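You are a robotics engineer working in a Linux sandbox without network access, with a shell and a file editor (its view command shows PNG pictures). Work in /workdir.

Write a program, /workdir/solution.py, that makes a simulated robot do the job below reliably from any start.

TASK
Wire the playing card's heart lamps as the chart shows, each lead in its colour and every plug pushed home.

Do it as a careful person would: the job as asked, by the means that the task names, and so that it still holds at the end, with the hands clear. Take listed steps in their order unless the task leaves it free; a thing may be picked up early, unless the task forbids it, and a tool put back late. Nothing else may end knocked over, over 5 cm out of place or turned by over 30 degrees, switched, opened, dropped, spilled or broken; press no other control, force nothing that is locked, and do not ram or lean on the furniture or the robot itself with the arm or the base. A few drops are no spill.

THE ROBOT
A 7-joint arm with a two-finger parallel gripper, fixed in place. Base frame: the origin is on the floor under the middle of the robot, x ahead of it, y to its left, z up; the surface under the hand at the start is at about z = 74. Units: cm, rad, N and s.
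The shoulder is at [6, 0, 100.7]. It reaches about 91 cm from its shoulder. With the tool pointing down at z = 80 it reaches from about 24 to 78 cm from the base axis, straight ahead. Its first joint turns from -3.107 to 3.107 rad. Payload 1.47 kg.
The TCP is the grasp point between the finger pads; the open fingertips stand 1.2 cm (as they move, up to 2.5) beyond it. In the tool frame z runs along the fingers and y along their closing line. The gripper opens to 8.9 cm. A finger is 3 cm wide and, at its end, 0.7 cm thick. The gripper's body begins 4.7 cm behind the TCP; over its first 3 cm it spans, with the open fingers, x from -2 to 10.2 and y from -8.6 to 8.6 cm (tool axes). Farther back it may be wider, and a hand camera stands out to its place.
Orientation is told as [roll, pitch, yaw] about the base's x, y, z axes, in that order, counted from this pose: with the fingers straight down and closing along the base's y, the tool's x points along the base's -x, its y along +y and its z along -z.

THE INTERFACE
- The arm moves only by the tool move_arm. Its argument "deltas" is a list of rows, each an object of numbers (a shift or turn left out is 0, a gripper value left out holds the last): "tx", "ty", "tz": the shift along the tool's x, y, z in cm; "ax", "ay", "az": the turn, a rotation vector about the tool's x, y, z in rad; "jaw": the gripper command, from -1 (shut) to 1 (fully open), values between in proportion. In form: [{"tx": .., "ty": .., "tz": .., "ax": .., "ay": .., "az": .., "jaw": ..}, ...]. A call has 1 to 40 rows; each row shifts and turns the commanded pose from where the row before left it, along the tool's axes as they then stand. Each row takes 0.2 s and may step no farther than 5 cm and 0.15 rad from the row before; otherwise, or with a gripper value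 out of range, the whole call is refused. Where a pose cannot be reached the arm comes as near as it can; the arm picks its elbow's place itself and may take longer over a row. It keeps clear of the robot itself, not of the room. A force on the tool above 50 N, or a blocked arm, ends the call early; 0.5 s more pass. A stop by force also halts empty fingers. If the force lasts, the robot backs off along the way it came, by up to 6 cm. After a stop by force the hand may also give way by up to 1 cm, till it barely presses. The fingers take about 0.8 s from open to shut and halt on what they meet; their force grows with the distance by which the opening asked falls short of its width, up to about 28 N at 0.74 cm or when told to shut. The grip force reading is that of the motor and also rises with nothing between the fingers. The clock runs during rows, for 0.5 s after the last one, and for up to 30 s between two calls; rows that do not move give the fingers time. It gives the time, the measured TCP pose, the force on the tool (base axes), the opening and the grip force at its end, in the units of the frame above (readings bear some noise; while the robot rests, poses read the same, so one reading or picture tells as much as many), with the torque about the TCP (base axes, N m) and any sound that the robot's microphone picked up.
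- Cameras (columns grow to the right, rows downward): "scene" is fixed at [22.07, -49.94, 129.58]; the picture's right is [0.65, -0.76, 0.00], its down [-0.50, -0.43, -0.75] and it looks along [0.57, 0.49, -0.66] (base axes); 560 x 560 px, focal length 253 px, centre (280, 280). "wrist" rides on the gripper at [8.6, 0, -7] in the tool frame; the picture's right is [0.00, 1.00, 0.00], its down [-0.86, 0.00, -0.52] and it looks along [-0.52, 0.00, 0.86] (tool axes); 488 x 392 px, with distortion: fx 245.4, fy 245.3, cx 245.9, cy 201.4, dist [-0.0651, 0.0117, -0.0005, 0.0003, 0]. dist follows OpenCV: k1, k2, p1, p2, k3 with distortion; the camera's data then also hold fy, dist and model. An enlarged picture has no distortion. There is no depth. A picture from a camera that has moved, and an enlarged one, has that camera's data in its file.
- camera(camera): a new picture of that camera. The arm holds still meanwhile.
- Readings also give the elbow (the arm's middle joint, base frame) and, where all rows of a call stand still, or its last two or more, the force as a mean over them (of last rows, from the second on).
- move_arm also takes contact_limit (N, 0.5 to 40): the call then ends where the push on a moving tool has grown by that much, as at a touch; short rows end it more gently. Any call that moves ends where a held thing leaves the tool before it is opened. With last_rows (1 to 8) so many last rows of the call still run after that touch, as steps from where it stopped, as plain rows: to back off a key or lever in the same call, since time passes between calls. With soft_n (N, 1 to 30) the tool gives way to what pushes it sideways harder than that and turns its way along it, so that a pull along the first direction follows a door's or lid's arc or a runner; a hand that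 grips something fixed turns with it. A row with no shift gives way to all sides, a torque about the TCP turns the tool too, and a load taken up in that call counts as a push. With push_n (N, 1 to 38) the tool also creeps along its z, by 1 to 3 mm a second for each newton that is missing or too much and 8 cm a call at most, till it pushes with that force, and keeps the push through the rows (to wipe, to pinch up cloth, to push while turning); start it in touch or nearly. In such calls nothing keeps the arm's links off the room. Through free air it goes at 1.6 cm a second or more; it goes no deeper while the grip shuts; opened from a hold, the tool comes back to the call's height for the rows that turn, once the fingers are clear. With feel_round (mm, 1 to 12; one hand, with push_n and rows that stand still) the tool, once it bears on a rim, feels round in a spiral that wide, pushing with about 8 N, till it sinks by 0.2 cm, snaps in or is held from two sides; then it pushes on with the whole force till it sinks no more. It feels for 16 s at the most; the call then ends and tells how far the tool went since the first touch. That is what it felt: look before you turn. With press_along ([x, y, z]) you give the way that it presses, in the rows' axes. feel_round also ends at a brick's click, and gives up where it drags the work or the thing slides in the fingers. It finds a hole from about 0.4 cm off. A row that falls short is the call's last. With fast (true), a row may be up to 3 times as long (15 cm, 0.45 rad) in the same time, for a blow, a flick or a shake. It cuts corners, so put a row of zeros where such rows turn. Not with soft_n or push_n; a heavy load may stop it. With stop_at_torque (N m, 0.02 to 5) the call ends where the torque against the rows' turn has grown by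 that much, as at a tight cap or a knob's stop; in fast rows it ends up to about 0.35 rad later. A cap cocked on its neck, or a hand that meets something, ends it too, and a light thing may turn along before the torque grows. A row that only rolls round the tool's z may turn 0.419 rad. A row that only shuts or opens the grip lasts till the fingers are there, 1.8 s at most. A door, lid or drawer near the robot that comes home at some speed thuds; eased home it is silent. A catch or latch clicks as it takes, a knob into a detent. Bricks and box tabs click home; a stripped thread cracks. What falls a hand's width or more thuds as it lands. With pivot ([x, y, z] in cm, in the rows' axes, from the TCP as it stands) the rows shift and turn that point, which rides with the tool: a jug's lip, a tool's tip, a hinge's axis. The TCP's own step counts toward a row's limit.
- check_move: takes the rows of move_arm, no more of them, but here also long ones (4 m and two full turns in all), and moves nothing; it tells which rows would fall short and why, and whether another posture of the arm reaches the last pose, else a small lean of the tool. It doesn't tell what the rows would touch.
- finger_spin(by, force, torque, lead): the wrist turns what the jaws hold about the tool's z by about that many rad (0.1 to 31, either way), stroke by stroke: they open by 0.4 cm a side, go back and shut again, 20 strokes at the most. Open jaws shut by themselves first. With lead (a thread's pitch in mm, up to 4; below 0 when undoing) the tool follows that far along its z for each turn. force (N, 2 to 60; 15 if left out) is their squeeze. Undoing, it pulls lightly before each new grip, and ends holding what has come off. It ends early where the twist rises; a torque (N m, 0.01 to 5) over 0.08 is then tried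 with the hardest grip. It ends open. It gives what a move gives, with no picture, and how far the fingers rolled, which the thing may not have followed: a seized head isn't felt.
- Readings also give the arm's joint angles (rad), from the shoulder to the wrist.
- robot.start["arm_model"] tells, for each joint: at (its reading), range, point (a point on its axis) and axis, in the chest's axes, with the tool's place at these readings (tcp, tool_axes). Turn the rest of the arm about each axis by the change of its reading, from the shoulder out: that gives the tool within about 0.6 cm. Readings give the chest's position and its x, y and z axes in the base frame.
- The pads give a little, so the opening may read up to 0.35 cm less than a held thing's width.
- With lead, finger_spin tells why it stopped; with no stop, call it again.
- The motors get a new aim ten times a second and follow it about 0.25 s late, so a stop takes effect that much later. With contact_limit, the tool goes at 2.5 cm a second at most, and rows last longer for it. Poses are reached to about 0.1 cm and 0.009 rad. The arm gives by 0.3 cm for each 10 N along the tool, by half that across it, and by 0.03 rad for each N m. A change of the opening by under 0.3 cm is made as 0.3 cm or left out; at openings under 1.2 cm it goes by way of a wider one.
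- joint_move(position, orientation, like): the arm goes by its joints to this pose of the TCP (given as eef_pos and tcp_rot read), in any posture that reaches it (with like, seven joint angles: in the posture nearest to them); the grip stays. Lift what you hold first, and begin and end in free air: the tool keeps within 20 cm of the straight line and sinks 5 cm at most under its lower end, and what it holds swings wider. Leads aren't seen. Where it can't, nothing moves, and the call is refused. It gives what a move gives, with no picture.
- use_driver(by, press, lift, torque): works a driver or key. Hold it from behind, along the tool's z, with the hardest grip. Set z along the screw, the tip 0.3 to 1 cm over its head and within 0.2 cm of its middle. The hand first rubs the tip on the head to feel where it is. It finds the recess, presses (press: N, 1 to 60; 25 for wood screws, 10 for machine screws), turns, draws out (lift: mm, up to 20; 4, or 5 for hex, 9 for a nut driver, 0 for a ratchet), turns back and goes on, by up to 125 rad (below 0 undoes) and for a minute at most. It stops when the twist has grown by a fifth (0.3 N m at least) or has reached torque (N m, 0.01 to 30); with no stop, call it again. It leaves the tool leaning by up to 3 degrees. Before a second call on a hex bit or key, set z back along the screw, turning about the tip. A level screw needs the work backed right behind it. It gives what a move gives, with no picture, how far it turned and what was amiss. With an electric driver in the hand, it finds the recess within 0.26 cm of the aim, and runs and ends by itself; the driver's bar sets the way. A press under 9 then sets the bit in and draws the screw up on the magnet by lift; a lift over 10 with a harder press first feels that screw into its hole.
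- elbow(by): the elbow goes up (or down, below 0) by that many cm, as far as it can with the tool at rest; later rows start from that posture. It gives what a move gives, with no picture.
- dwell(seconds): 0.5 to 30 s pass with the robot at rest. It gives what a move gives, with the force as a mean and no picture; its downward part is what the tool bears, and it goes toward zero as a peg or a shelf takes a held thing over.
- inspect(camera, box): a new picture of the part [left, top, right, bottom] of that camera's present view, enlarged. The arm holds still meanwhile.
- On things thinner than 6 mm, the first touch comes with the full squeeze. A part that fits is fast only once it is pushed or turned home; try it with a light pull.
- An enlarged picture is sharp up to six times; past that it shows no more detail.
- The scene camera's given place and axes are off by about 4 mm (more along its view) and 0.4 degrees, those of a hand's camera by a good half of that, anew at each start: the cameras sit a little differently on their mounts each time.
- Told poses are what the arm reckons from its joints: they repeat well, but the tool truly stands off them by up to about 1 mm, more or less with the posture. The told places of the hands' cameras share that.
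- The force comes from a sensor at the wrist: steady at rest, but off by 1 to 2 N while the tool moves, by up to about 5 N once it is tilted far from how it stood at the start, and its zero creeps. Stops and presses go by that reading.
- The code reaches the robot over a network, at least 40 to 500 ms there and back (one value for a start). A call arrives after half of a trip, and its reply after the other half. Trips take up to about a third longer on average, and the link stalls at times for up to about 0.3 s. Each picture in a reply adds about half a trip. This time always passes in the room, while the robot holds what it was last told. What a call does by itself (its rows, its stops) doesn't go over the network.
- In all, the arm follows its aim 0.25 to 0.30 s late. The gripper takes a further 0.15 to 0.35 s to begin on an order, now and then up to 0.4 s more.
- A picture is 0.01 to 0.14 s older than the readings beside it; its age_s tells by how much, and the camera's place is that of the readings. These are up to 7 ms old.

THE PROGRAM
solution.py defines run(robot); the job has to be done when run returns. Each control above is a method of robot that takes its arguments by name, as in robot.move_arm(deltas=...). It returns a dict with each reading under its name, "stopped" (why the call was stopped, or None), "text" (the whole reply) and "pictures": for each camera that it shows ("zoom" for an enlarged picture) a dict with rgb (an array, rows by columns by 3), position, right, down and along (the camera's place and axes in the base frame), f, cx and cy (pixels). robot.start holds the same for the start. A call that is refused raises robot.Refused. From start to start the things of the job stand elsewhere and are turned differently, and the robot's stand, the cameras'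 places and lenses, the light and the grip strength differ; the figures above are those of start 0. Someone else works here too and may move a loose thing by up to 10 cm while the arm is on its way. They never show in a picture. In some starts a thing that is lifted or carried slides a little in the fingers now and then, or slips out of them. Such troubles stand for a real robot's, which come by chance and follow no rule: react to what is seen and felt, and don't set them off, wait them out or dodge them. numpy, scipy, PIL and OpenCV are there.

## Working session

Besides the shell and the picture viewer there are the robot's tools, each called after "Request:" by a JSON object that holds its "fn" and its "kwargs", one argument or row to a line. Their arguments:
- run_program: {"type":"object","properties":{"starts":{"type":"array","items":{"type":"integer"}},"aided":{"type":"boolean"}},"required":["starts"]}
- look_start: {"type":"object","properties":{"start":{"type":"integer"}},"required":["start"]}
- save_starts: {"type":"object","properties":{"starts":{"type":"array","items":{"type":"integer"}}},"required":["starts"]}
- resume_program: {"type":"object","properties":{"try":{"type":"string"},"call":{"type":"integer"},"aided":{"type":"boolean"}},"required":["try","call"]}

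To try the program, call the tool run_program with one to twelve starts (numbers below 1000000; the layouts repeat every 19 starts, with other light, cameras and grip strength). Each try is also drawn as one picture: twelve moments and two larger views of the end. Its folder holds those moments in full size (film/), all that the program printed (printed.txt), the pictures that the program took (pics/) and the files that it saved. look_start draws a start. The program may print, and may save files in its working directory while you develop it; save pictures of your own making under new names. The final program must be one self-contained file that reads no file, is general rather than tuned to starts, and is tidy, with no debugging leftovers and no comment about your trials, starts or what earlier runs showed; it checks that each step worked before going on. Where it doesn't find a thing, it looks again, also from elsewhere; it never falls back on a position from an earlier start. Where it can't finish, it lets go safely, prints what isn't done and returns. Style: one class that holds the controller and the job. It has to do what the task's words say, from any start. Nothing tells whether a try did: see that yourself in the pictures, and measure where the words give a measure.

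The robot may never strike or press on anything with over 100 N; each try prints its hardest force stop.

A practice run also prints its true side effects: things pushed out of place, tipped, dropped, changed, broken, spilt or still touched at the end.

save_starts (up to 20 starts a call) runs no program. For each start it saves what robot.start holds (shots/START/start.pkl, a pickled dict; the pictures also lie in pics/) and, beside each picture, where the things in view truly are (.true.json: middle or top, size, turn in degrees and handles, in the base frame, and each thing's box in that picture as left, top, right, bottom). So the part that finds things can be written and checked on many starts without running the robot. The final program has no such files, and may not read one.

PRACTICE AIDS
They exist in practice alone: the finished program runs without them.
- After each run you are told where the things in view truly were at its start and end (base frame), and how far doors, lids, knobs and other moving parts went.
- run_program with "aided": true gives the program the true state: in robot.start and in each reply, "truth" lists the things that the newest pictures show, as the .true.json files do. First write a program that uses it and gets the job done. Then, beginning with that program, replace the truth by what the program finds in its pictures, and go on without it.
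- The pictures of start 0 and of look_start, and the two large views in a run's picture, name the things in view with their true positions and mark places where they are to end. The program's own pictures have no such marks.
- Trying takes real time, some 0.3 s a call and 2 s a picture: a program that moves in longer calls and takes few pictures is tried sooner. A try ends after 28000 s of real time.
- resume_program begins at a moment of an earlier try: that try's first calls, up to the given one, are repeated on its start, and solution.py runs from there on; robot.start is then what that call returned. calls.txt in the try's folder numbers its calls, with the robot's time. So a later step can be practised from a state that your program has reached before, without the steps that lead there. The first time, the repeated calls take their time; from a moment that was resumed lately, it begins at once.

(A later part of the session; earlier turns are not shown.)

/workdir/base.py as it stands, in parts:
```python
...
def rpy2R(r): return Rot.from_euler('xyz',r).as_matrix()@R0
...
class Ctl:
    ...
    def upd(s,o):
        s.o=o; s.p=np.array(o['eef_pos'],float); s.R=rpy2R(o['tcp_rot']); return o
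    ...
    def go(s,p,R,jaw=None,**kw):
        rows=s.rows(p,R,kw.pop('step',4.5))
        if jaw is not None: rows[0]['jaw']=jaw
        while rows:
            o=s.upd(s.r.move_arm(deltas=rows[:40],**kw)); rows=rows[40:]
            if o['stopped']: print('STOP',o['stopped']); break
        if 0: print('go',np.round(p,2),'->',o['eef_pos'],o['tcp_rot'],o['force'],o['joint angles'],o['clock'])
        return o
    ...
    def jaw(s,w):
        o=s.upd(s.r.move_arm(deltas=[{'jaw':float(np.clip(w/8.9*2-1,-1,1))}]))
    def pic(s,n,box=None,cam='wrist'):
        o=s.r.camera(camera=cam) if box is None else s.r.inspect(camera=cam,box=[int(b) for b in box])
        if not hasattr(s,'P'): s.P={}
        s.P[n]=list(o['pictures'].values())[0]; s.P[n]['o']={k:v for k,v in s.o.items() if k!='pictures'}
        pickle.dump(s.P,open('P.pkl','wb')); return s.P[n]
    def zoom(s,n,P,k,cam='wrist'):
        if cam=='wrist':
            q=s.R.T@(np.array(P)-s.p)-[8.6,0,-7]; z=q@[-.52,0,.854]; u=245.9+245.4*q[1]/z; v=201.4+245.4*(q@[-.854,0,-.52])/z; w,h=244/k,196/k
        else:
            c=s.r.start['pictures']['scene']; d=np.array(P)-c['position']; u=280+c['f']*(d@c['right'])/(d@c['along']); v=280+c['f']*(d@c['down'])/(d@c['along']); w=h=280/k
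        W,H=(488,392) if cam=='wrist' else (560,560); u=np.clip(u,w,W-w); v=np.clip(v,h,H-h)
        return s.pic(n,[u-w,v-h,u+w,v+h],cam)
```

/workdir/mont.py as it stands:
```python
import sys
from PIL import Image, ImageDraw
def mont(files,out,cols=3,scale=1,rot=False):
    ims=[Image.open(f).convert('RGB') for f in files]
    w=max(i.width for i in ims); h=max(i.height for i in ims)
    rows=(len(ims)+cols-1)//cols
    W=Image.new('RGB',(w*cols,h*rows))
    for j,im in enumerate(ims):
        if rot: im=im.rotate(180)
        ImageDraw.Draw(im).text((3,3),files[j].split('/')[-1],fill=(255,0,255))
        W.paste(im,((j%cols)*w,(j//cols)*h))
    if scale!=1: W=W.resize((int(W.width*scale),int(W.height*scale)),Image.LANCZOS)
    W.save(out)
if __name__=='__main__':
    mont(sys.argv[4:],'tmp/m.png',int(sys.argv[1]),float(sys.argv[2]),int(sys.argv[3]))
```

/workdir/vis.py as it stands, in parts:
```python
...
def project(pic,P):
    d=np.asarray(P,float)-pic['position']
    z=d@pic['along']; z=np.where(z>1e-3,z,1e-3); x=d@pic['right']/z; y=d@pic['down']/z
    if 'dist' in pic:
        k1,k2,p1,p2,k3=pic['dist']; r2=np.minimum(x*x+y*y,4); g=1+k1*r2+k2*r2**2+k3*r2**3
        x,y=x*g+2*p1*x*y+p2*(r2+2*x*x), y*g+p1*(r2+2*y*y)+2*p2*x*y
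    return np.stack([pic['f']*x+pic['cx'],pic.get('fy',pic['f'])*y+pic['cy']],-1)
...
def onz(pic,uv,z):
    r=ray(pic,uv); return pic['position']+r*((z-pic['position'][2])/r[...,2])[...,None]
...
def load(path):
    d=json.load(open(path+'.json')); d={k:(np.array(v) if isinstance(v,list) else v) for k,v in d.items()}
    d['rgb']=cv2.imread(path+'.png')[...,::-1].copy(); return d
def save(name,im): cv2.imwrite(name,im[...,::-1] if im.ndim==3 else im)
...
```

View /workdir/tmp/m.png

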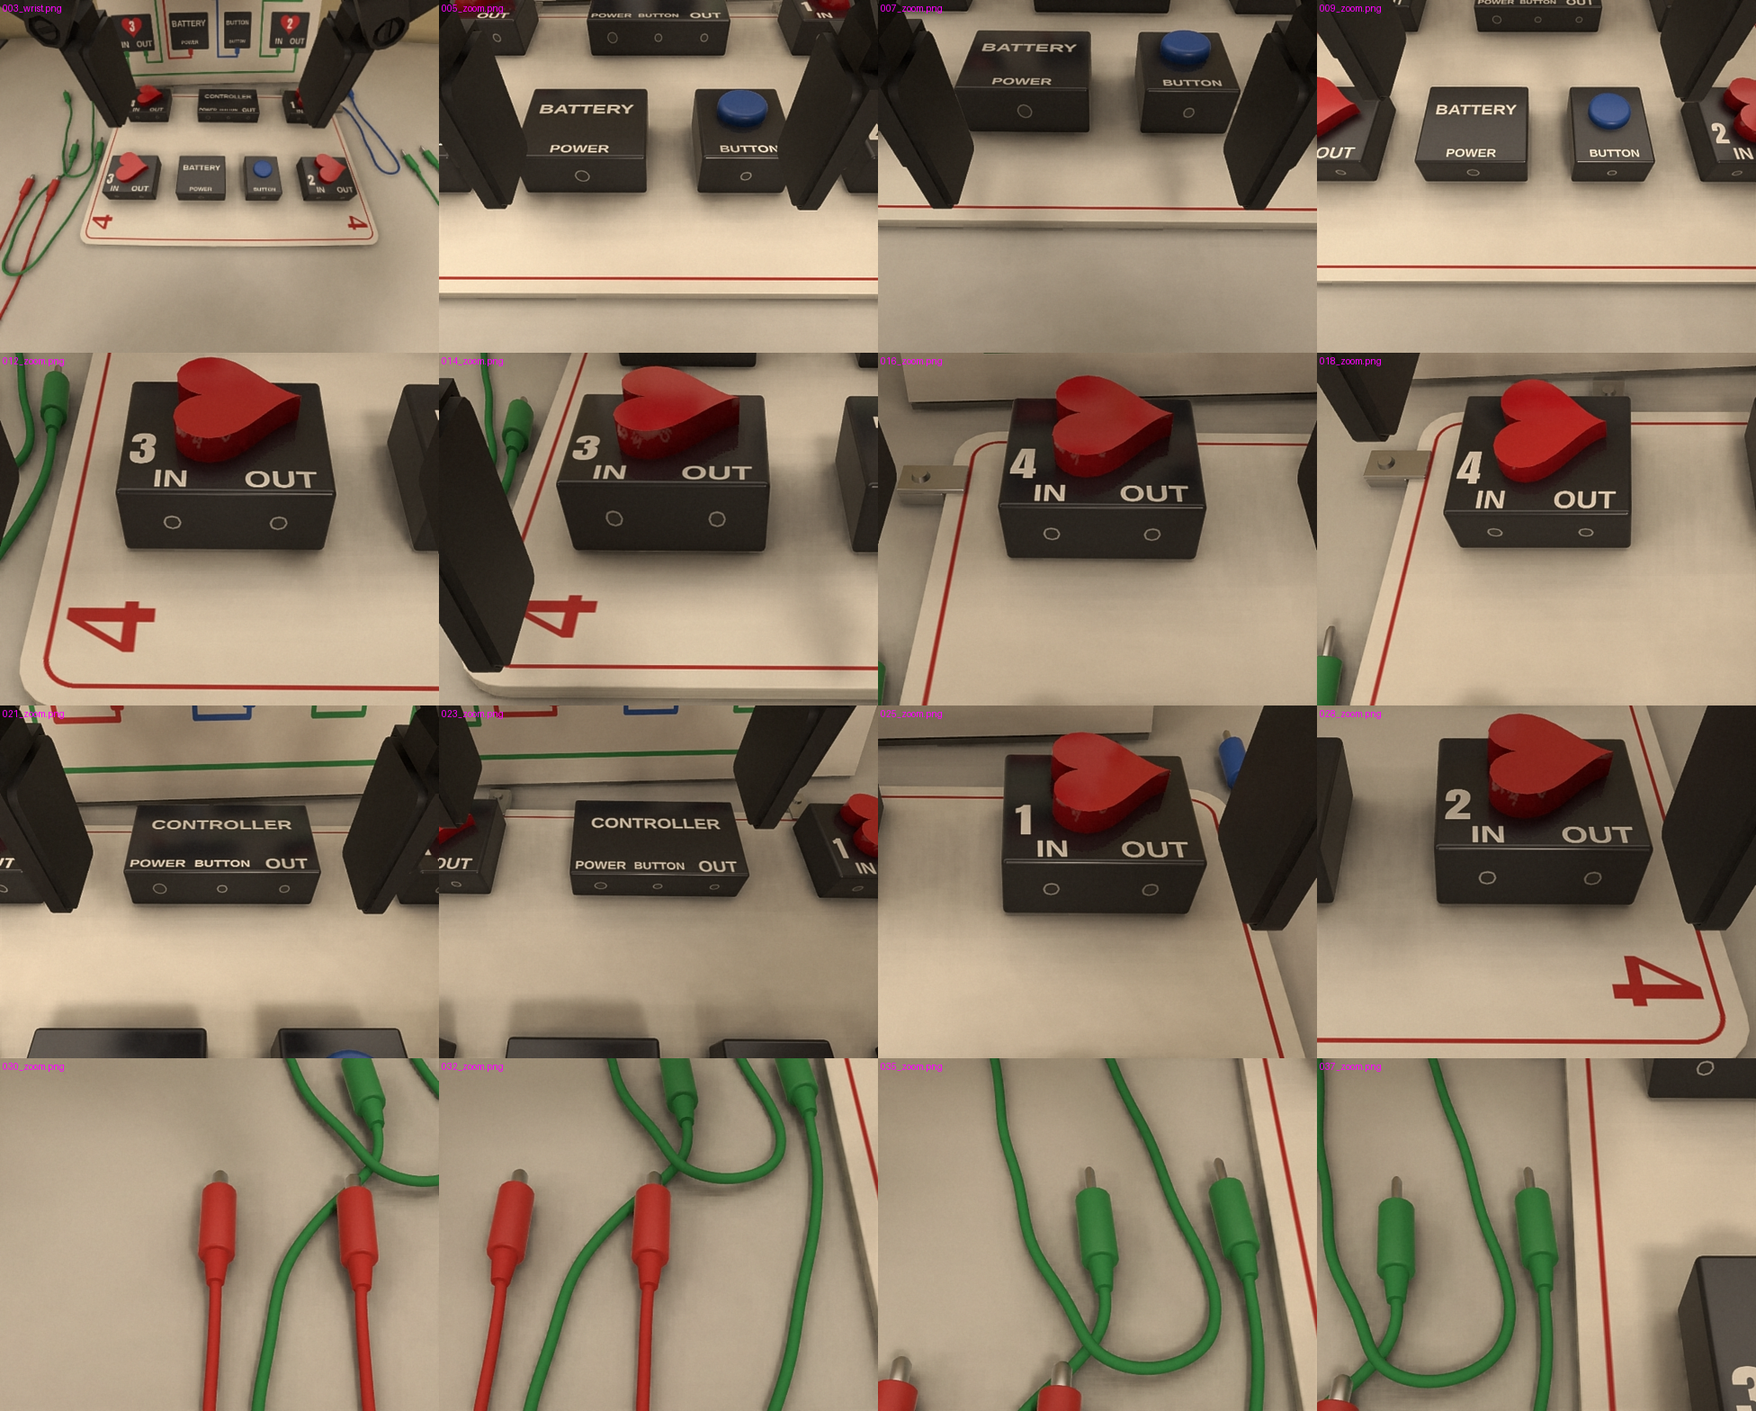

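```bash
cd /workdir; cat > t2.py <<'EOF'
from vis import *
def facepatch(pic,x,y,z,hy,hz,res=0.02):
    Z,Y=np.meshgrid(z+np.arange(hz,-hz-1e-6,-res),y+np.arange(hy,-hy-1e-6,-res),indexing='ij')
    uv=project(pic,np.stack([np.full_like(Y,x),Y,Z],-1)).astype(np.float32)
    return cv2.remap(pic['rgb'],uv[...,0]-0.5,uv[...,1]-0.5,cv2.INTER_CUBIC),Y,Z
def ring(pic,x,y,z,r):
    im,Y,Z=facepatch(pic,x,y,z,1.1,1.0); g=im.astype(np.float32).mean(2)
    yy,xx=np.mgrid[-22:23,-22:23]*0.02; rr=np.hypot(yy,xx)
    best=(-1,)
    for r in np.arange(0.2,0.38,0.01):
        T=np.exp(-((rr-r)/0.04)**2).astype(np.float32)
        s=cv2.matchTemplate(g,T,cv2.TM_CCOEFF_NORMED); i,j=np.unravel_index(s.argmax(),s.shape)
        if s[i,j]>best[0]: best=(s[i,j],r,np.array([x,Y[i+22,j+22],Z[i+22,j+22]]))
    return best
for st,y0 in ((1,-1.79),(7,3.56)):
    P=pickle.load(open(f'runs/006_start{st}/P.pkl','rb'))
    for name,x,y,vs in (('BP',56.5,3.8,(0,1,2)),('BB',56.5,-5,(0,1,2)),('3IN',56.5,16.2,(3,4)),('3OUT',56.5,12.8,(3,4)),('4IN',72.5,16.2,(5,6)),('4OUT',72.5,12.8,(5,6)),('CP',72.5,3.5,(7,8,0)),('CB',72.5,0,(7,8,0)),('CO',72.5,-3.5,(7,8,0)),('1IN',72.5,-12.8,(9,)),('1OUT',72.5,-16.2,(9,)),('2IN',56.5,-12.8,(10,)),('2OUT',56.5,-16.2,(10,))):
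        A=np.zeros((3,3));b=np.zeros(3); info=[]
        for v in vs:
            p=P[f'v{v}']; s,r,Q=ring(p,x,y+y0,75.9,0.27); d=Q-p['position']; d/=np.linalg.norm(d); M=np.eye(3)-np.outer(d,d); A+=M; b+=M@Q; info.append((round(float(s),2),round(float(r),2),*np.round(Q[1:]-[y0,0],2).tolist()))
        print(st,name,np.round(np.linalg.solve(A,b)-[0,y0,0],2) if len(vs)>1 else '',info)
    ims=[]
    for k in P:
        if k.startswith('pl'):
            t=P[k]['t']; a=np.radians(t['yaw']+90); d=np.array([np.cos(a),np.sin(a),0]); n=np.array([-d[1],d[0],0])
            S,N=np.meshgrid(np.arange(3.5,-3.5,-0.01),np.arange(1.2,-1.2,-0.01),indexing='ij')
            uv=project(P[k],np.array(t['centre'])+S[...,None]*d+N[...,None]*n).astype(np.float32)
            im=cv2.remap(P[k]['rgb'],uv[...,0]-0.5,uv[...,1]-0.5,cv2.INTER_CUBIC); im=(255*(im/255.)**0.7).astype(np.uint8)
            for i in range(0,700,50): cv2.line(im,(0,i),(240 if i%100==50 else 20,i),(255,255,0),1)
            for i in (60,120,180): cv2.line(im,(i,0),(i,700),(255,255,0),1)
            ims.append(im)
    save(f'tmp/m{st}.png',np.hstack(ims))
save('tmp/m.png',np.hstack([cv2.imread(f'tmp/m{s}.png')[...,::-1] for s in (1,7)]))
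EOF
python3 t2.py
```

```text
1 BP [56.41  3.94 76.3 ] [(0.96, 0.36, 3.96, 76.2), (0.96, 0.36, 3.94, 76.26), (0.84, 0.35, 4.0, 76.16)]
1 BB [56.36 -4.96 76.28] [(0.95, 0.26, -5.02, 76.14), (0.96, 0.26, -5.02, 76.2), (0.84, 0.26, -4.98, 76.06)]
1 3IN [56.32 16.02 76.34] [(0.96, 0.26, 16.06, 76.16), (0.95, 0.26, 16.04, 76.24)]
1 3OUT [56.36 12.44 76.29] [(0.96, 0.26, 12.44, 76.14), (0.97, 0.26, 12.42, 76.22)]
1 4IN [71.93 16.05 76.26] [(0.96, 0.27, 16.1, 75.7), (0.95, 0.27, 16.32, 75.4)]
1 4OUT [71.92 12.45 76.24] [(0.96, 0.27, 12.36, 75.68), (0.95, 0.27, 12.54, 75.36)]
1 CP [71.85  3.31 76.37] [(0.93, 0.37, 3.46, 75.76), (0.86, 0.37, 3.38, 75.36), (0.92, 0.36, 3.34, 76.1)]
1 CB [71.86 -0.28 76.33] [(0.94, 0.27, -0.3, 75.72), (0.86, 0.27, -0.4, 75.34), (0.92, 0.26, -0.34, 76.08)]
1 CO [71.89 -3.87 76.29] [(0.92, 0.27, -4.04, 75.7), (0.62, 0.26, -4.16, 75.34), (0.92, 0.26, -4.0, 76.06)]
1 1IN  [(0.97, 0.27, -13.02, 75.7)]
1 1OUT  [(0.96, 0.27, -16.78, 75.68)]
1 2IN  [(0.96, 0.26, -12.96, 76.2)]
1 2OUT  [(0.96, 0.26, -16.6, 76.18)]
7 BP [56.08  3.91 76.33] [(0.95, 0.37, 4.0, 75.96), (0.94, 0.36, 4.0, 76.06), (0.87, 0.37, 4.1, 75.58)]
7 BB [56.1  -4.98 76.28] [(0.95, 0.27, -5.14, 75.94), (0.93, 0.26, -5.1, 76.02), (0.85, 0.27, -5.16, 75.58)]
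7 3IN [56.05 16.   76.34] [(0.94, 0.27, 16.06, 75.92), (0.92, 0.26, 16.1, 76.06)]
7 3OUT [56.06 12.41 76.32] [(0.93, 0.27, 12.34, 75.92), (0.92, 0.26, 12.42, 76.04)]
7 4IN [72.97 16.19 74.98] [(0.95, 0.28, 16.12, 75.42), (0.23, 0.25, 16.02, 75.72)]
7 4OUT [71.12 12.83 77.14] [(0.93, 0.28, 12.3, 75.42), (0.24, 0.25, 13.34, 75.54)]
7 CP [72.73  3.5  75.69] [(0.91, 0.37, 3.54, 75.46), (0.3, 0.2, 3.48, 76.42), (0.91, 0.37, 3.42, 75.92)]
7 CB [72.16 -0.36 76.02] [(0.94, 0.28, -0.3, 75.46), (0.28, 0.25, -0.56, 75.74), (0.93, 0.27, -0.3, 75.9)]
7 CO [72.4  -3.71 75.72] [(0.94, 0.28, -4.12, 75.44), (0.29, 0.33, -3.08, 75.58), (0.92, 0.27, -4.0, 75.88)]
7 1IN  [(0.93, 0.28, -13.04, 75.44)]
7 1OUT  [(0.87, 0.27, -16.86, 75.42)]
7 2IN  [(0.92, 0.27, -13.02, 75.94)]
7 2OUT  [(0.94, 0.27, -16.72, 75.94)]
```

View /workdir/tmp/m.png

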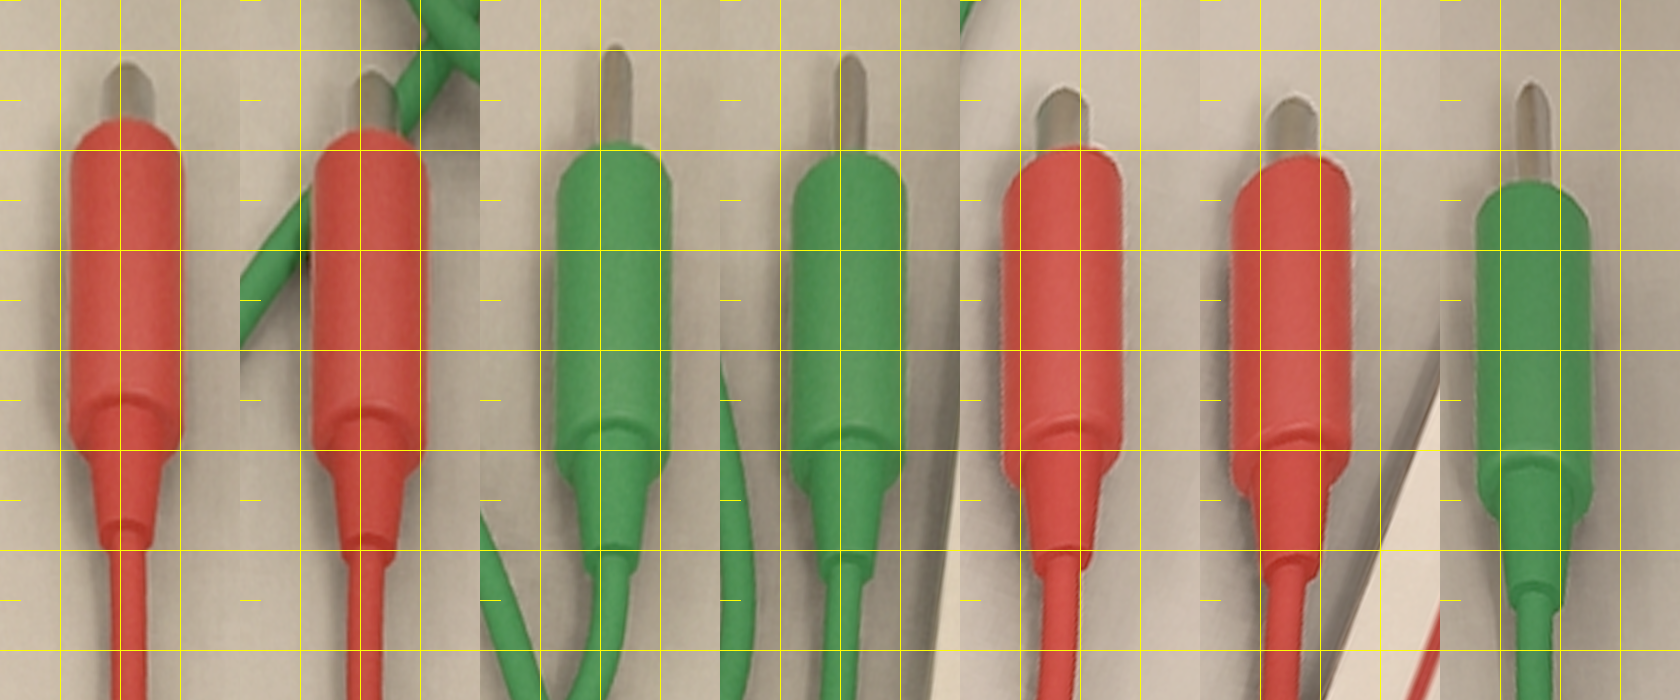

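```bash
cd /workdir; cat > ex5.py <<'EOF'
def run(robot):
    c=Ctl(robot)
    def fine(p,R):
        for i in range(3):
            c.go(p,R)
            if np.abs(c.p-p).max()<0.03: break
    c.jaw(2.6)
    R=rpy2R([0,0,np.radians(8)]); d=np.array([np.cos(.14),np.sin(.14),0])
    P=np.array([64.1,19.5,76.65])-0.55*d
    c.go(P+[0,0,4],R); fine(P,R); c.jaw(-1); zg=c.p[2]
    c.go(P+[0,0,7],R)
    R=rpy2R([0,0,0]); y0=-7.2
    c.go([50,y0+12.6,84],R)
    z=76.3+zg-74.6
    for x in (50,51.5,52.3):
        fine(np.array([x,y0+12.6,z]),R); c.zoom(f'a{x}',c.p+[2.5,0,-2],5)
    pickle.dump(c.P,open('P.pkl','wb'))
    print(zg,c.p)
EOF
cat base.py vis.py ex5.py > solution.py; python3 - <<'EOF'
import sys; sys.path.insert(0,'/workdir')
from vis import *
P=pickle.load(open('/workdir/runs/004_start0/P.pkl','rb'))
print(onz(P['p5'],[176/1.5,(879-588)/1.5],76.3))
EOF
```

```text
[55.89534516  5.51253181 76.3       ]
```

Request:
{"fn": "run_program", "kwargs": {
  "starts": [0]
}}

```text
start 0: the program ran to its end; ended at 21 s after 20 calls; force stops 0; side effects: card green lead a is still touched; picture: runs/007_start0/film.png
truly, at the start (base frame, cm): red lead middle [64.6, 31.9, 74.2]; red plug middle [76.5, 29.9, 74.6], turned -110.0 degrees; red plug middle [75.0, 25.7, 74.6], turned -110.0 degrees; blue lead middle [69.3, -31.5, 74.5]; blue plug middle [80.9, -35.1, 74.6], turned -119.0 degrees; blue plug middle [78.8, -38.9, 74.6], turned -119.0 degrees; green lead middle [50.8, -34.2, 74.3]; green plug middle [63.2, -33.7, 74.6], turned -102.0 degrees; green plug middle [62.4, -38.2, 74.6], turned -98.0 degrees; green lead middle [63.2, -39.9, 74.2]; green plug middle [74.1, -45.5, 74.6], turned -127.0 degrees; green plug middle [71.5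, -49.0, 74.6], turned -127.0 degrees; green lead middle [52.3, 17.3, 74.2]; green plug middle [64.1, 19.5, 74.6], turned -82.0 degrees; green plug middle [64.7, 15.2, 74.6], turned -82.0 degrees; green lead middle [66.6, 42.3, 74.2]
truly, at the end (base frame, cm): red lead middle [64.6, 31.9, 74.2]; red plug middle [76.5, 29.9, 74.6], turned -110.0 degrees; red plug middle [75.0, 25.7, 74.6], turned -110.0 degrees; blue lead middle [69.3, -31.5, 74.5]; blue plug middle [80.9, -35.1, 74.6], turned -119.0 degrees; blue plug middle [78.8, -38.9, 74.6], turned -119.0 degrees; green lead middle [50.8, -34.2, 74.3]; green plug middle [63.2, -33.7, 74.6], turned -102.0 degrees; green plug middle [62.4, -38.2, 74.6], turned -98.0 degrees; green lead middle [63.2, -39.9, 74.2]; green plug middle [74.1, -45.5, 74.6], turned -127.0 degrees; green plug middle [71.5, -49.0, 74.6], turned -127.0 degrees; green lead middle [48.8, 14.2, 74.6]; green plug middle [52.8, 5.4, 76.3], turned -90.0 degrees; green plug middle [62.7, 15.3, 74.6], turned -79.0 degrees; green plug middle [76.3, 34.8, 74.6], turned -117.0 degrees
76.63 [52.32  5.37 78.37]
```

```bash
cd /workdir; python3 mont.py 3 1.2 1 $(ls runs/007_start0/pics/*.png | tail -n +3); cat runs/007_start0/calls.txt | tail -3
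```

```text
18 19.4 s move_arm
19 20.3 s move_arm
20 20.4 s inspect
```

View /workdir/tmp/m.png

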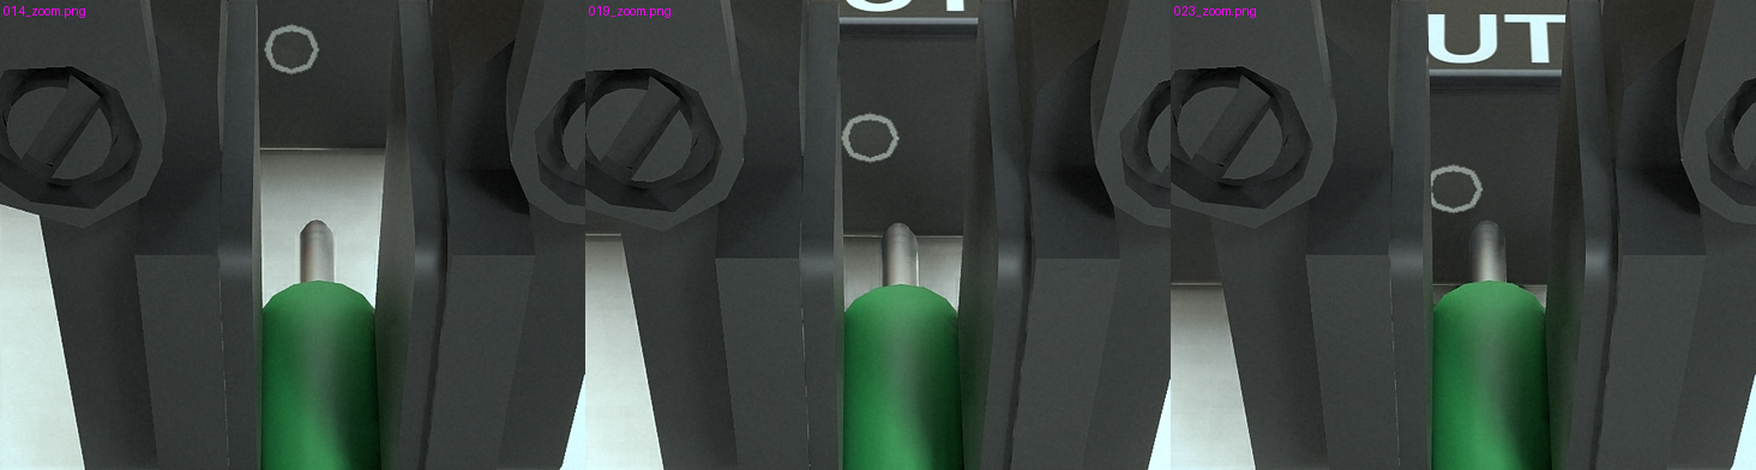

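```bash
cd /workdir; cat > t3.py <<'EOF'
exec(open('t2.py').read().split('for st,y0')[0])
P=pickle.load(open('runs/007_start0/P.pkl','rb'))
A=np.zeros((3,3));b=np.zeros(3)
for k,p in P.items():
    s,r,Q=ring(p,56.2,5.6,76.3,0.27); d=Q-p['position']; d/=np.linalg.norm(d); M=np.eye(3)-np.outer(d,d); A+=M; b+=M@Q; print(s,r,Q,p['o']['eef_pos'],p['o']['tcp_rot'],p['f'])
print(np.linalg.solve(A,b))
p=P['a50']; print(onz(p,[488-316/1.2,392-221/1.2],76.3)-p['o']['eef_pos'],onz(p,[488-318/1.2,392-281/1.2],76.3+.58)-p['o']['eef_pos'])
EOF
python3 t3.py
cat > ex6.py <<'EOF'
def run(robot):
    c=Ctl(robot)
    def fine(p,R):
        for i in range(3):
            c.go(p,R)
            if np.abs(c.p-p).max()<0.03: break
    R=rpy2R([0,0,0])
    for dy,dz in ((0,0.5),(0.3,0),(0.2,0),(0,-0.2),(0.12,0),(0,0)):
        p=np.array([52.5,5.73+dy,78.35+dz]); fine(p,R); p=c.p.copy()
        o=c.go(p+[2.1,0,0],R,contact_limit=2.5,step=0.08)
        print(dy,dz,p,'->',o['eef_pos'],o['force'],o['clock'])
        c.zoom(f'b{dy}{dz}',c.p+[2.5,0,-2],5)
        if c.p[0]>53.2:
            for i in range(14):
                o=c.upd(robot.move_arm(deltas=[{'tx':-0.12},{},{}]));print(o['eef_pos'],o['force'],o['ft_torque'],o['stopped'],[l for l in o['text'].split('\n') if 'sound' in l or 'click' in l])
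                if o['force'][0]<-25 or o['force'][0]>25: break
            c.zoom(f'c',c.p+[2.5,0,-2],5)
            for i in range(8):
                o=c.upd(robot.move_arm(deltas=[{'tx':0.08},{},{}]));print(o['eef_pos'],o['force'],o['ft_torque'],o['stopped'])
                if o['force'][0]>2: break
            break
        c.go(p,R)
    c.jaw(2.4); c.zoom(f'd',c.p+[2.5,0,-2],5)
    c.go(c.p+[0,0,5],R); c.zoom('e',[56,5.7,76.3],5); c.jaw(8.9)
    c.go(c.p+[0,5,12],R); c.pic('f')
EOF
cat base.py vis.py ex6.py > solution.py
```

```text
0.8658094 0.25000000000000006 [56.2   5.36 75.88] [50.02, 5.45, 78.31] [-0.003, 0.002, -0.002] 1179.1
0.86562896 0.26000000000000006 [56.2   5.38 75.88] [51.49, 5.35, 78.34] [0.004, 0.007, 0.009] 1192.3
0.8397348 0.25000000000000006 [56.2   5.36 75.9 ] [52.32, 5.37, 78.37] [-0.004, 0.002, -0.002] 1179.1
[56.29917543  5.36680149 75.81607999]
[ 2.80623286 -0.30905094 -2.01      ] [ 1.29350877 -0.29804538 -1.43      ]
```

Request:
{"fn": "resume_program", "kwargs": {
  "try": "007_start0",
  "call": 20
}}

```text
start 0: the program ran to its end; ended at 61 s after 35 calls; force stops 0; side effects: none; picture: runs/008_start0/film.png
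truly, at the start (base frame, cm): red lead middle [64.6, 31.9, 74.2]; red plug middle [76.5, 29.9, 74.6], turned -110.0 degrees; red plug middle [75.0, 25.7, 74.6], turned -110.0 degrees; blue lead middle [69.3, -31.5, 74.5]; blue plug middle [80.9, -35.1, 74.6], turned -119.0 degrees; blue plug middle [78.8, -38.9, 74.6], turned -119.0 degrees; green lead middle [50.8, -34.2, 74.3]; green plug middle [63.2, -33.7, 74.6], turned -102.0 degrees; green plug middle [62.4, -38.2, 74.6], turned -98.0 degrees; green lead middle [63.2, -39.9, 74.2]; green plug middle [74.1, -45.5, 74.6], turned -127.0 degrees; green plug middle [71.5, -49.0, 74.6], turned -127.0 degrees; green lead middle [52.3, 17.3, 74.2]; green plug middle [64.1, 19.5, 74.6], turned -82.0 degrees; green plug middle [64.7, 15.2, 74.6], turned -82.0 degrees; green lead middle [66.6, 42.3, 74.2]
truly, at the end (base frame, cm): red lead middle [64.6, 31.9, 74.2]; blue lead middle [69.3, -31.5, 74.5]; blue plug middle [80.9, -35.1, 74.6], turned -119.0 degrees; blue plug middle [78.8, -38.9, 74.6], turned -119.0 degrees; green lead middle [50.8, -34.2, 74.3]; green plug middle [63.2, -33.7, 74.6], turned -102.0 degrees; green plug middle [62.4, -38.2, 74.6], turned -98.0 degrees; green lead middle [63.2, -39.9, 74.2]; green plug middle [74.1, -45.5, 74.6], turned -127.0 degrees; green plug middle [71.5, -49.0, 74.6], turned -127.0 degrees; green lead middle [49.4, 15.1, 74.4]; green plug middle [54.1, 4.6, 75.2], turned -129.0 degrees; green plug middle [62.7, 15.3, 74.6], turned -80.0 degrees; green lead middle [66.6, 42.3, 74.2]; green plug middle [78.3, 38.7, 74.6], turned -117.0 degrees; green plug middle [76.3, 34.8, 74.6], turned -117.0 degrees
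STOP stopped in row 15: the force on the tool changed by as much as was asked; the commanded pose now lies on the row's line, as far along as the tool got
0 0.5 [52.53  5.73 78.77] -> [53.37, 5.72, 78.76] [-1.5, -0.2, -0.1] 26.6
[53.37, 5.73, 78.77] [-4.2, -0.4, 0.5] [0.05, 0.02, 0.01] None []
[53.38, 5.74, 78.74] [-6.8, -0.2, 1.6] [0.05, 0.05, 0.02] None []
[53.39, 5.75, 78.74] [-7.6, -1.2, 1.0] [0.07, 0.08, -0.01] None []
[53.39, 5.74, 78.74] [-8.7, -0.3, 1.5] [0.07, 0.11, 0.01] None []
[53.41, 5.74, 78.73] [-11.4, -0.2, 2.7] [0.04, 0.11, 0.01] None []
[53.42, 5.73, 78.68] [-13.8, 0.1, 3.8] [0.03, 0.17, 0.01] None []
[53.42, 5.75, 78.6] [-15.1, -0.6, 4.3] [0.01, 0.19, -0.01] None []
[53.43, 5.75, 78.6] [-18.1, -1.1, 5.3] [0.06, 0.21, 0.0] None []
[53.44, 5.75, 78.61] [-21.4, -0.8, 6.9] [0.0, 0.22, -0.01] None []
[53.47, 5.75, 78.55] [-23.2, -0.7, 6.6] [0.01, 0.25, 0.0] None []
[53.5, 5.71, 78.51] [-23.4, -0.8, 6.1] [0.02, 0.22, -0.01] None []
[53.57, 5.75, 78.42] [-23.9, -0.7, 5.4] [0.03, 0.32, 0.0] None []
[53.59, 5.75, 78.4] [-24.3, -0.5, 5.5] [0.0, 0.34, 0.0] None []
[53.62, 5.73, 78.33] [-25.9, -0.4, 5.3] [0.01, 0.33, 0.0] None []
[53.62, 5.73, 78.33] [-25.8, -0.5, 5.5] [0.02, 0.34, 0.0] None
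[53.62, 5.73, 78.32] [-23.8, -0.5, 4.0] [0.02, 0.31, 0.0] None
[53.62, 5.73, 78.32] [-21.1, -0.5, 2.1] [0.02, 0.29, 0.0] None
[53.62, 5.73, 78.32] [-20.7, -0.3, 2.2] [-0.01, 0.34, 0.0] None
[53.61, 5.73, 78.31] [-18.0, -0.4, 0.8] [0.01, 0.31, 0.0] None
[53.61, 5.73, 78.31] [-16.1, 0.3, 0.0] [0.03, 0.31, 0.02] None
[53.61, 5.73, 78.31] [-14.9, -0.3, -0.7] [-0.01, 0.28, 0.0] None
[53.61, 5.73, 78.31] [-13.0, 0.4, -1.6] [0.01, 0.28, 0.02] None
```

```bash
cd /workdir; python3 mont.py 3 1.2 1 $(ls runs/008_start0/pics/*.png | tail -n 5)
```

```text
(no output)
```

View /workdir/tmp/m.png

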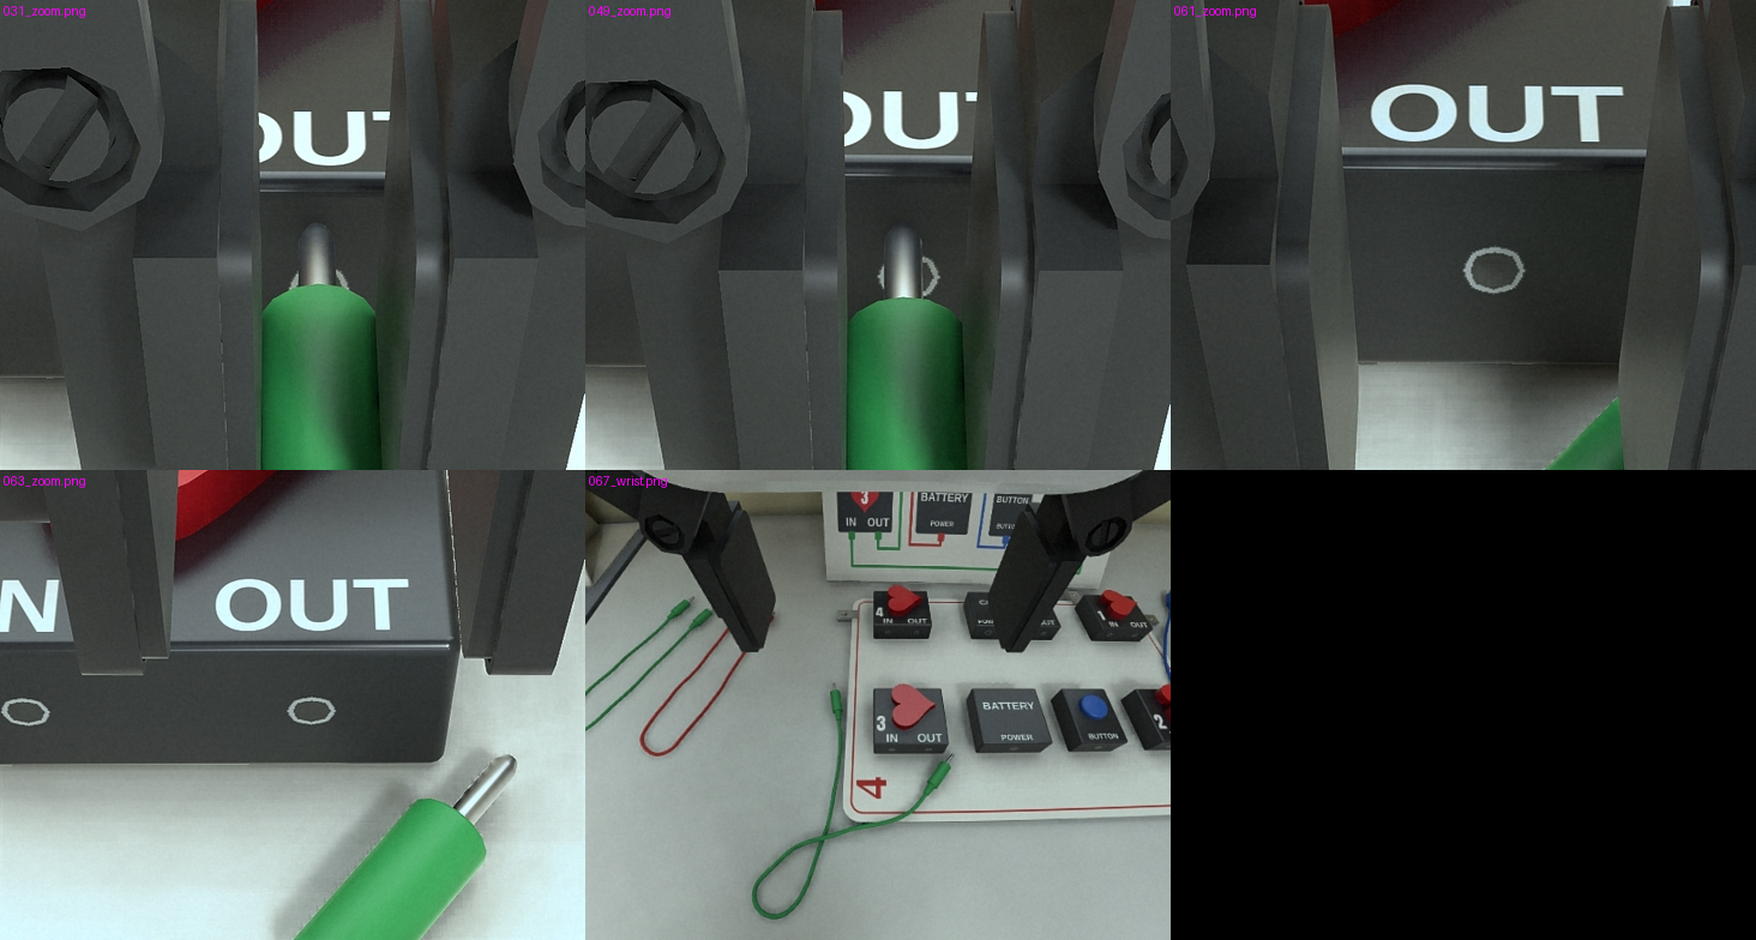

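```bash
cd /workdir; sed -i 's/((0,0.5),(0.3,0),(0.2,0),(0,-0.2),(0.12,0),(0,0))/((0.3,0),(0.2,0),(0,0.2),(0,-0.2),(0.12,0),(0,0))/; s/5.73+dy,78.35+dz/5.71+dy,78.1+dz/; s/if c.p\[0\]>53.2:/if c.p[0]>53.6:/; s/p+\[2.1,0,0\]/p+[2.4,0,0]/' ex6.py; cat base.py vis.py ex6.py > solution.py
```

```text
(no output)
```

Request:
{"fn": "resume_program", "kwargs": {
  "try": "007_start0",
  "call": 20
}}

```text
start 0: the program ran to its end; ended at 93 s after 61 calls; force stops 0; side effects: none; picture: runs/009_start0/film.png
truly, at the start (base frame, cm): red lead middle [64.6, 31.9, 74.2]; red plug middle [76.5, 29.9, 74.6], turned -110.0 degrees; red plug middle [75.0, 25.7, 74.6], turned -110.0 degrees; blue lead middle [69.3, -31.5, 74.5]; blue plug middle [80.9, -35.1, 74.6], turned -119.0 degrees; blue plug middle [78.8, -38.9, 74.6], turned -119.0 degrees; green lead middle [50.8, -34.2, 74.3]; green plug middle [63.2, -33.7, 74.6], turned -102.0 degrees; green plug middle [62.4, -38.2, 74.6], turned -98.0 degrees; green lead middle [63.2, -39.9, 74.2]; green plug middle [74.1, -45.5, 74.6], turned -127.0 degrees; green plug middle [71.5, -49.0, 74.6], turned -127.0 degrees; green lead middle [52.3, 17.3, 74.2]; green plug middle [64.1, 19.5, 74.6], turned -82.0 degrees; green plug middle [64.7, 15.2, 74.6], turned -82.0 degrees; green lead middle [66.6, 42.3, 74.2]
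truly, at the end (base frame, cm): red lead middle [64.6, 31.9, 74.2]; blue lead middle [69.3, -31.5, 74.5]; blue plug middle [80.9, -35.1, 74.6], turned -119.0 degrees; blue plug middle [78.8, -38.9, 74.6], turned -119.0 degrees; green lead middle [50.8, -34.2, 74.3]; green plug middle [63.2, -33.7, 74.6], turned -102.0 degrees; green plug middle [62.4, -38.2, 74.6], turned -98.0 degrees; green lead middle [63.2, -39.9, 74.2]; green plug middle [74.1, -45.5, 74.6], turned -127.0 degrees; green plug middle [71.5, -49.0, 74.6], turned -127.0 degrees; green lead middle [49.3, 14.2, 74.5]; green plug middle [55.2, 5.7, 76.0], turned -90.0 degrees; green plug middle [62.7, 15.3, 74.6], turned -79.0 degrees; green lead middle [66.6, 42.3, 74.2]; green plug middle [78.3, 38.7, 74.6], turned -117.0 degrees; green plug middle [76.3, 34.8, 74.6], turned -117.0 degrees
he row's line, as far along as the tool got
0.2 0 [52.49  5.92 78.08] -> [53.35, 5.88, 78.06] [-0.5, -0.3, -0.4] 31.6
STOP stopped in row 13: the force on the tool changed by as much as was asked; the commanded pose now lies on the row's line, as far along as the tool got
0 0.2 [52.52  5.68 78.27] -> [53.34, 5.7, 78.27] [-1.0, -0.1, -0.3] 38.5
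STOP stopped in row 14: the force on the tool changed by as much as was asked; the commanded pose now lies on the row's line, as far along as the tool got
0 -0.2 [52.52  5.71 77.92] -> [53.41, 5.68, 77.88] [0.1, 0.0, -0.1] 43.9
STOP stopped in row 15: the force on the tool changed by as much as was asked; the commanded pose now lies on the row's line, as far along as the tool got
0.12 0 [52.49  5.81 78.11] -> [53.43, 5.79, 78.1] [-0.4, -0.4, -0.8] 51.2
STOP stopped in row 16: the force on the tool changed by as much as was asked; the commanded pose now lies on the row's line, as far along as the tool got
0 0 [52.6   5.76 78.16] -> [53.63, 5.67, 78.02] [-0.4, -0.4, -0.8] 58.6
[53.56, 5.7, 78.05] [-2.2, -1.8, -1.8] [0.03, 0.07, -0.03] None []
[53.68, 5.69, 78.04] [-2.6, -1.5, -1.4] [-0.03, 0.09, -0.04] None []
[53.72, 5.69, 78.04] [-3.8, -1.5, -0.4] [-0.04, 0.11, -0.04] None []
[53.85, 5.72, 78.05] [-5.0, -1.8, -0.4] [0.0, 0.11, -0.04] None []
[54.08, 5.7, 78.04] [-3.1, -1.5, -1.3] [0.01, 0.08, -0.03] None []
[54.11, 5.7, 78.04] [-4.8, -1.5, -0.7] [-0.03, 0.08, -0.03] None []
[54.12, 5.7, 78.04] [-5.3, -1.5, -0.3] [-0.04, 0.1, -0.03] None []
[54.2, 5.7, 78.07] [-7.4, -1.3, 0.5] [-0.06, 0.09, -0.03] None []
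[54.26, 5.71, 78.05] [-9.8, -1.3, 2.0] [-0.04, 0.12, -0.03] None []
[54.28, 5.71, 78.05] [-10.6, -1.2, 2.6] [-0.07, 0.14, -0.02] None []
[54.33, 5.71, 78.07] [-12.6, -1.3, 3.4] [-0.03, 0.15, -0.02] None []
[54.34, 5.71, 78.07] [-13.5, -1.0, 3.5] [-0.08, 0.13, -0.02] None []
[54.76, 5.68, 78.05] [-7.9, -1.0, 0.9] [-0.03, 0.13, -0.02] None []
[54.77, 5.68, 78.06] [-11.0, -1.5, 2.7] [-0.01, 0.11, -0.01] None []
[54.77, 5.68, 78.05] [-8.2, -1.5, 1.0] [-0.03, 0.08, -0.02] None
[54.77, 5.68, 78.05] [-8.3, -1.7, 1.2] [0.01, 0.07, -0.01] None
[54.76, 5.68, 78.05] [-5.2, -1.7, -0.4] [0.02, 0.05, -0.02] None
[54.76, 5.68, 78.05] [-5.0, -1.5, -0.3] [-0.01, 0.08, -0.02] None
[54.76, 5.68, 78.04] [-2.2, -1.7, -1.9] [0.01, 0.06, -0.02] None
[54.76, 5.68, 78.04] [-0.1, -0.7, -3.3] [0.03, 0.05, 0.0] None
[54.75, 5.69, 78.03] [2.0, -1.6, -3.7] [-0.02, 0.04, -0.02] None
[54.75, 5.68, 78.03] [3.6, -0.6, -5.0] [-0.03, 0.02, -0.01] None
```

```bash
cd /workdir; python3 mont.py 4 0.9 1 $(ls runs/009_start0/pics/*.png | tail -n +6)
```

```text
(no output)
```

View /workdir/tmp/m.png

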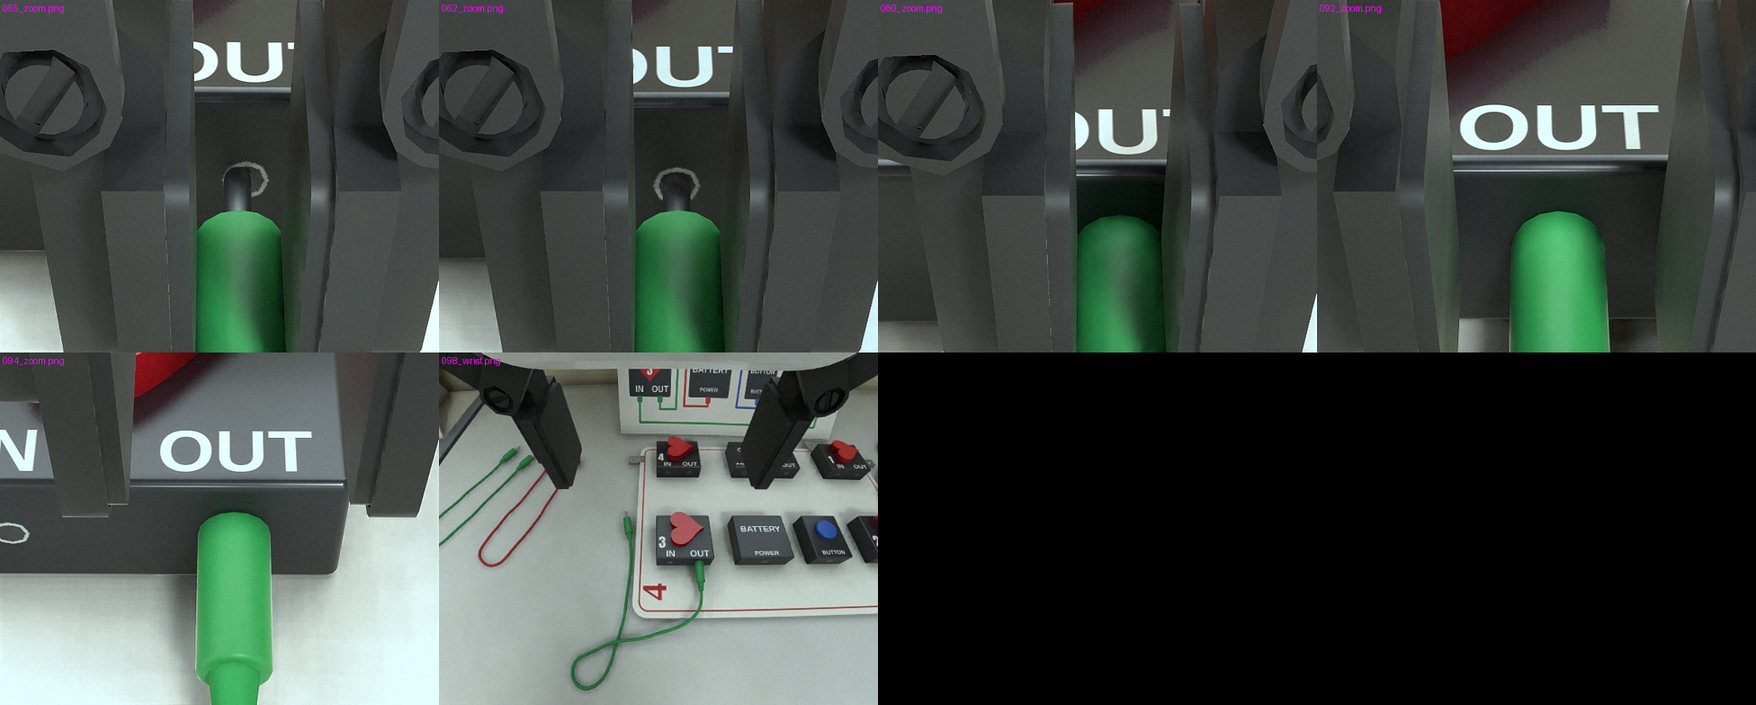

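```bash
cd /workdir; cat > ex7.py <<'EOF'
def run(robot):
    c=Ctl(robot)
    def fine(p,R):
        for i in range(2):
            c.go(p,R)
            if np.abs(c.p-p).max()<0.05: break
    R=rpy2R([0,0,0])
    p=np.array([53.1,5.71+0.15,78.05+0.15]); fine(p,R); print(c.p,c.o['clock'])
    o=c.upd(robot.move_arm(deltas=[{}]*3,push_n=22,feel_round=4,press_along=[-1,0,0]))
    print(o['text'][:600])
    c.zoom(f'c',c.p+[2.5,0,-2],5)
    o=c.upd(robot.dwell(seconds=0.5)); print(o['eef_pos'],o['force'])
    for i in range(3):
        o=c.upd(robot.move_arm(deltas=[{'tx':0.15},{},{}]));print(o['eef_pos'],o['force'],o['stopped'])
    c.jaw(2.4); print(c.p)
    c.go(c.p+[0,0,6],R)
    # second plug: pick, stretch, release
    R=rpy2R([0,0,np.radians(11)]); d=np.array([np.cos(.19),np.sin(.19),0])
    P=np.array([62.7,15.3,76.65])-0.55*d
    c.go(P+[0,0,7],R); c.go(P,R); c.jaw(-1); c.go(P+[0,0,7],R)
    c.pic('s1',[170,160,420,410],'scene')
    R=rpy2R([0,0,0])
    c.go([64,9,83],R)
    c.pic('s2',[170,160,420,410],'scene')
    c.go([67.5,9.3,79.5],R)
    c.pic('w2')
    c.go([67.5,9.3,78.05],R)
    c.zoom(f'c2',c.p+[2.5,0,-2],5)
    c.go([68.6,9.3,78.05],R)
    o=c.upd(robot.move_arm(deltas=[{}]*3,push_n=22,feel_round=4,press_along=[-1,0,0]))
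    print(o['text'][:600])
    c.jaw(2.4); print(c.p)
    c.go(c.p+[0,0,6],R); c.jaw(8.9)
    c.go([58,5,98],R); c.pic('f')
    c.pic('s3',[170,160,420,410],'scene')
EOF
cat base.py vis.py ex7.py > solution.py
```

```text
(no output)
```

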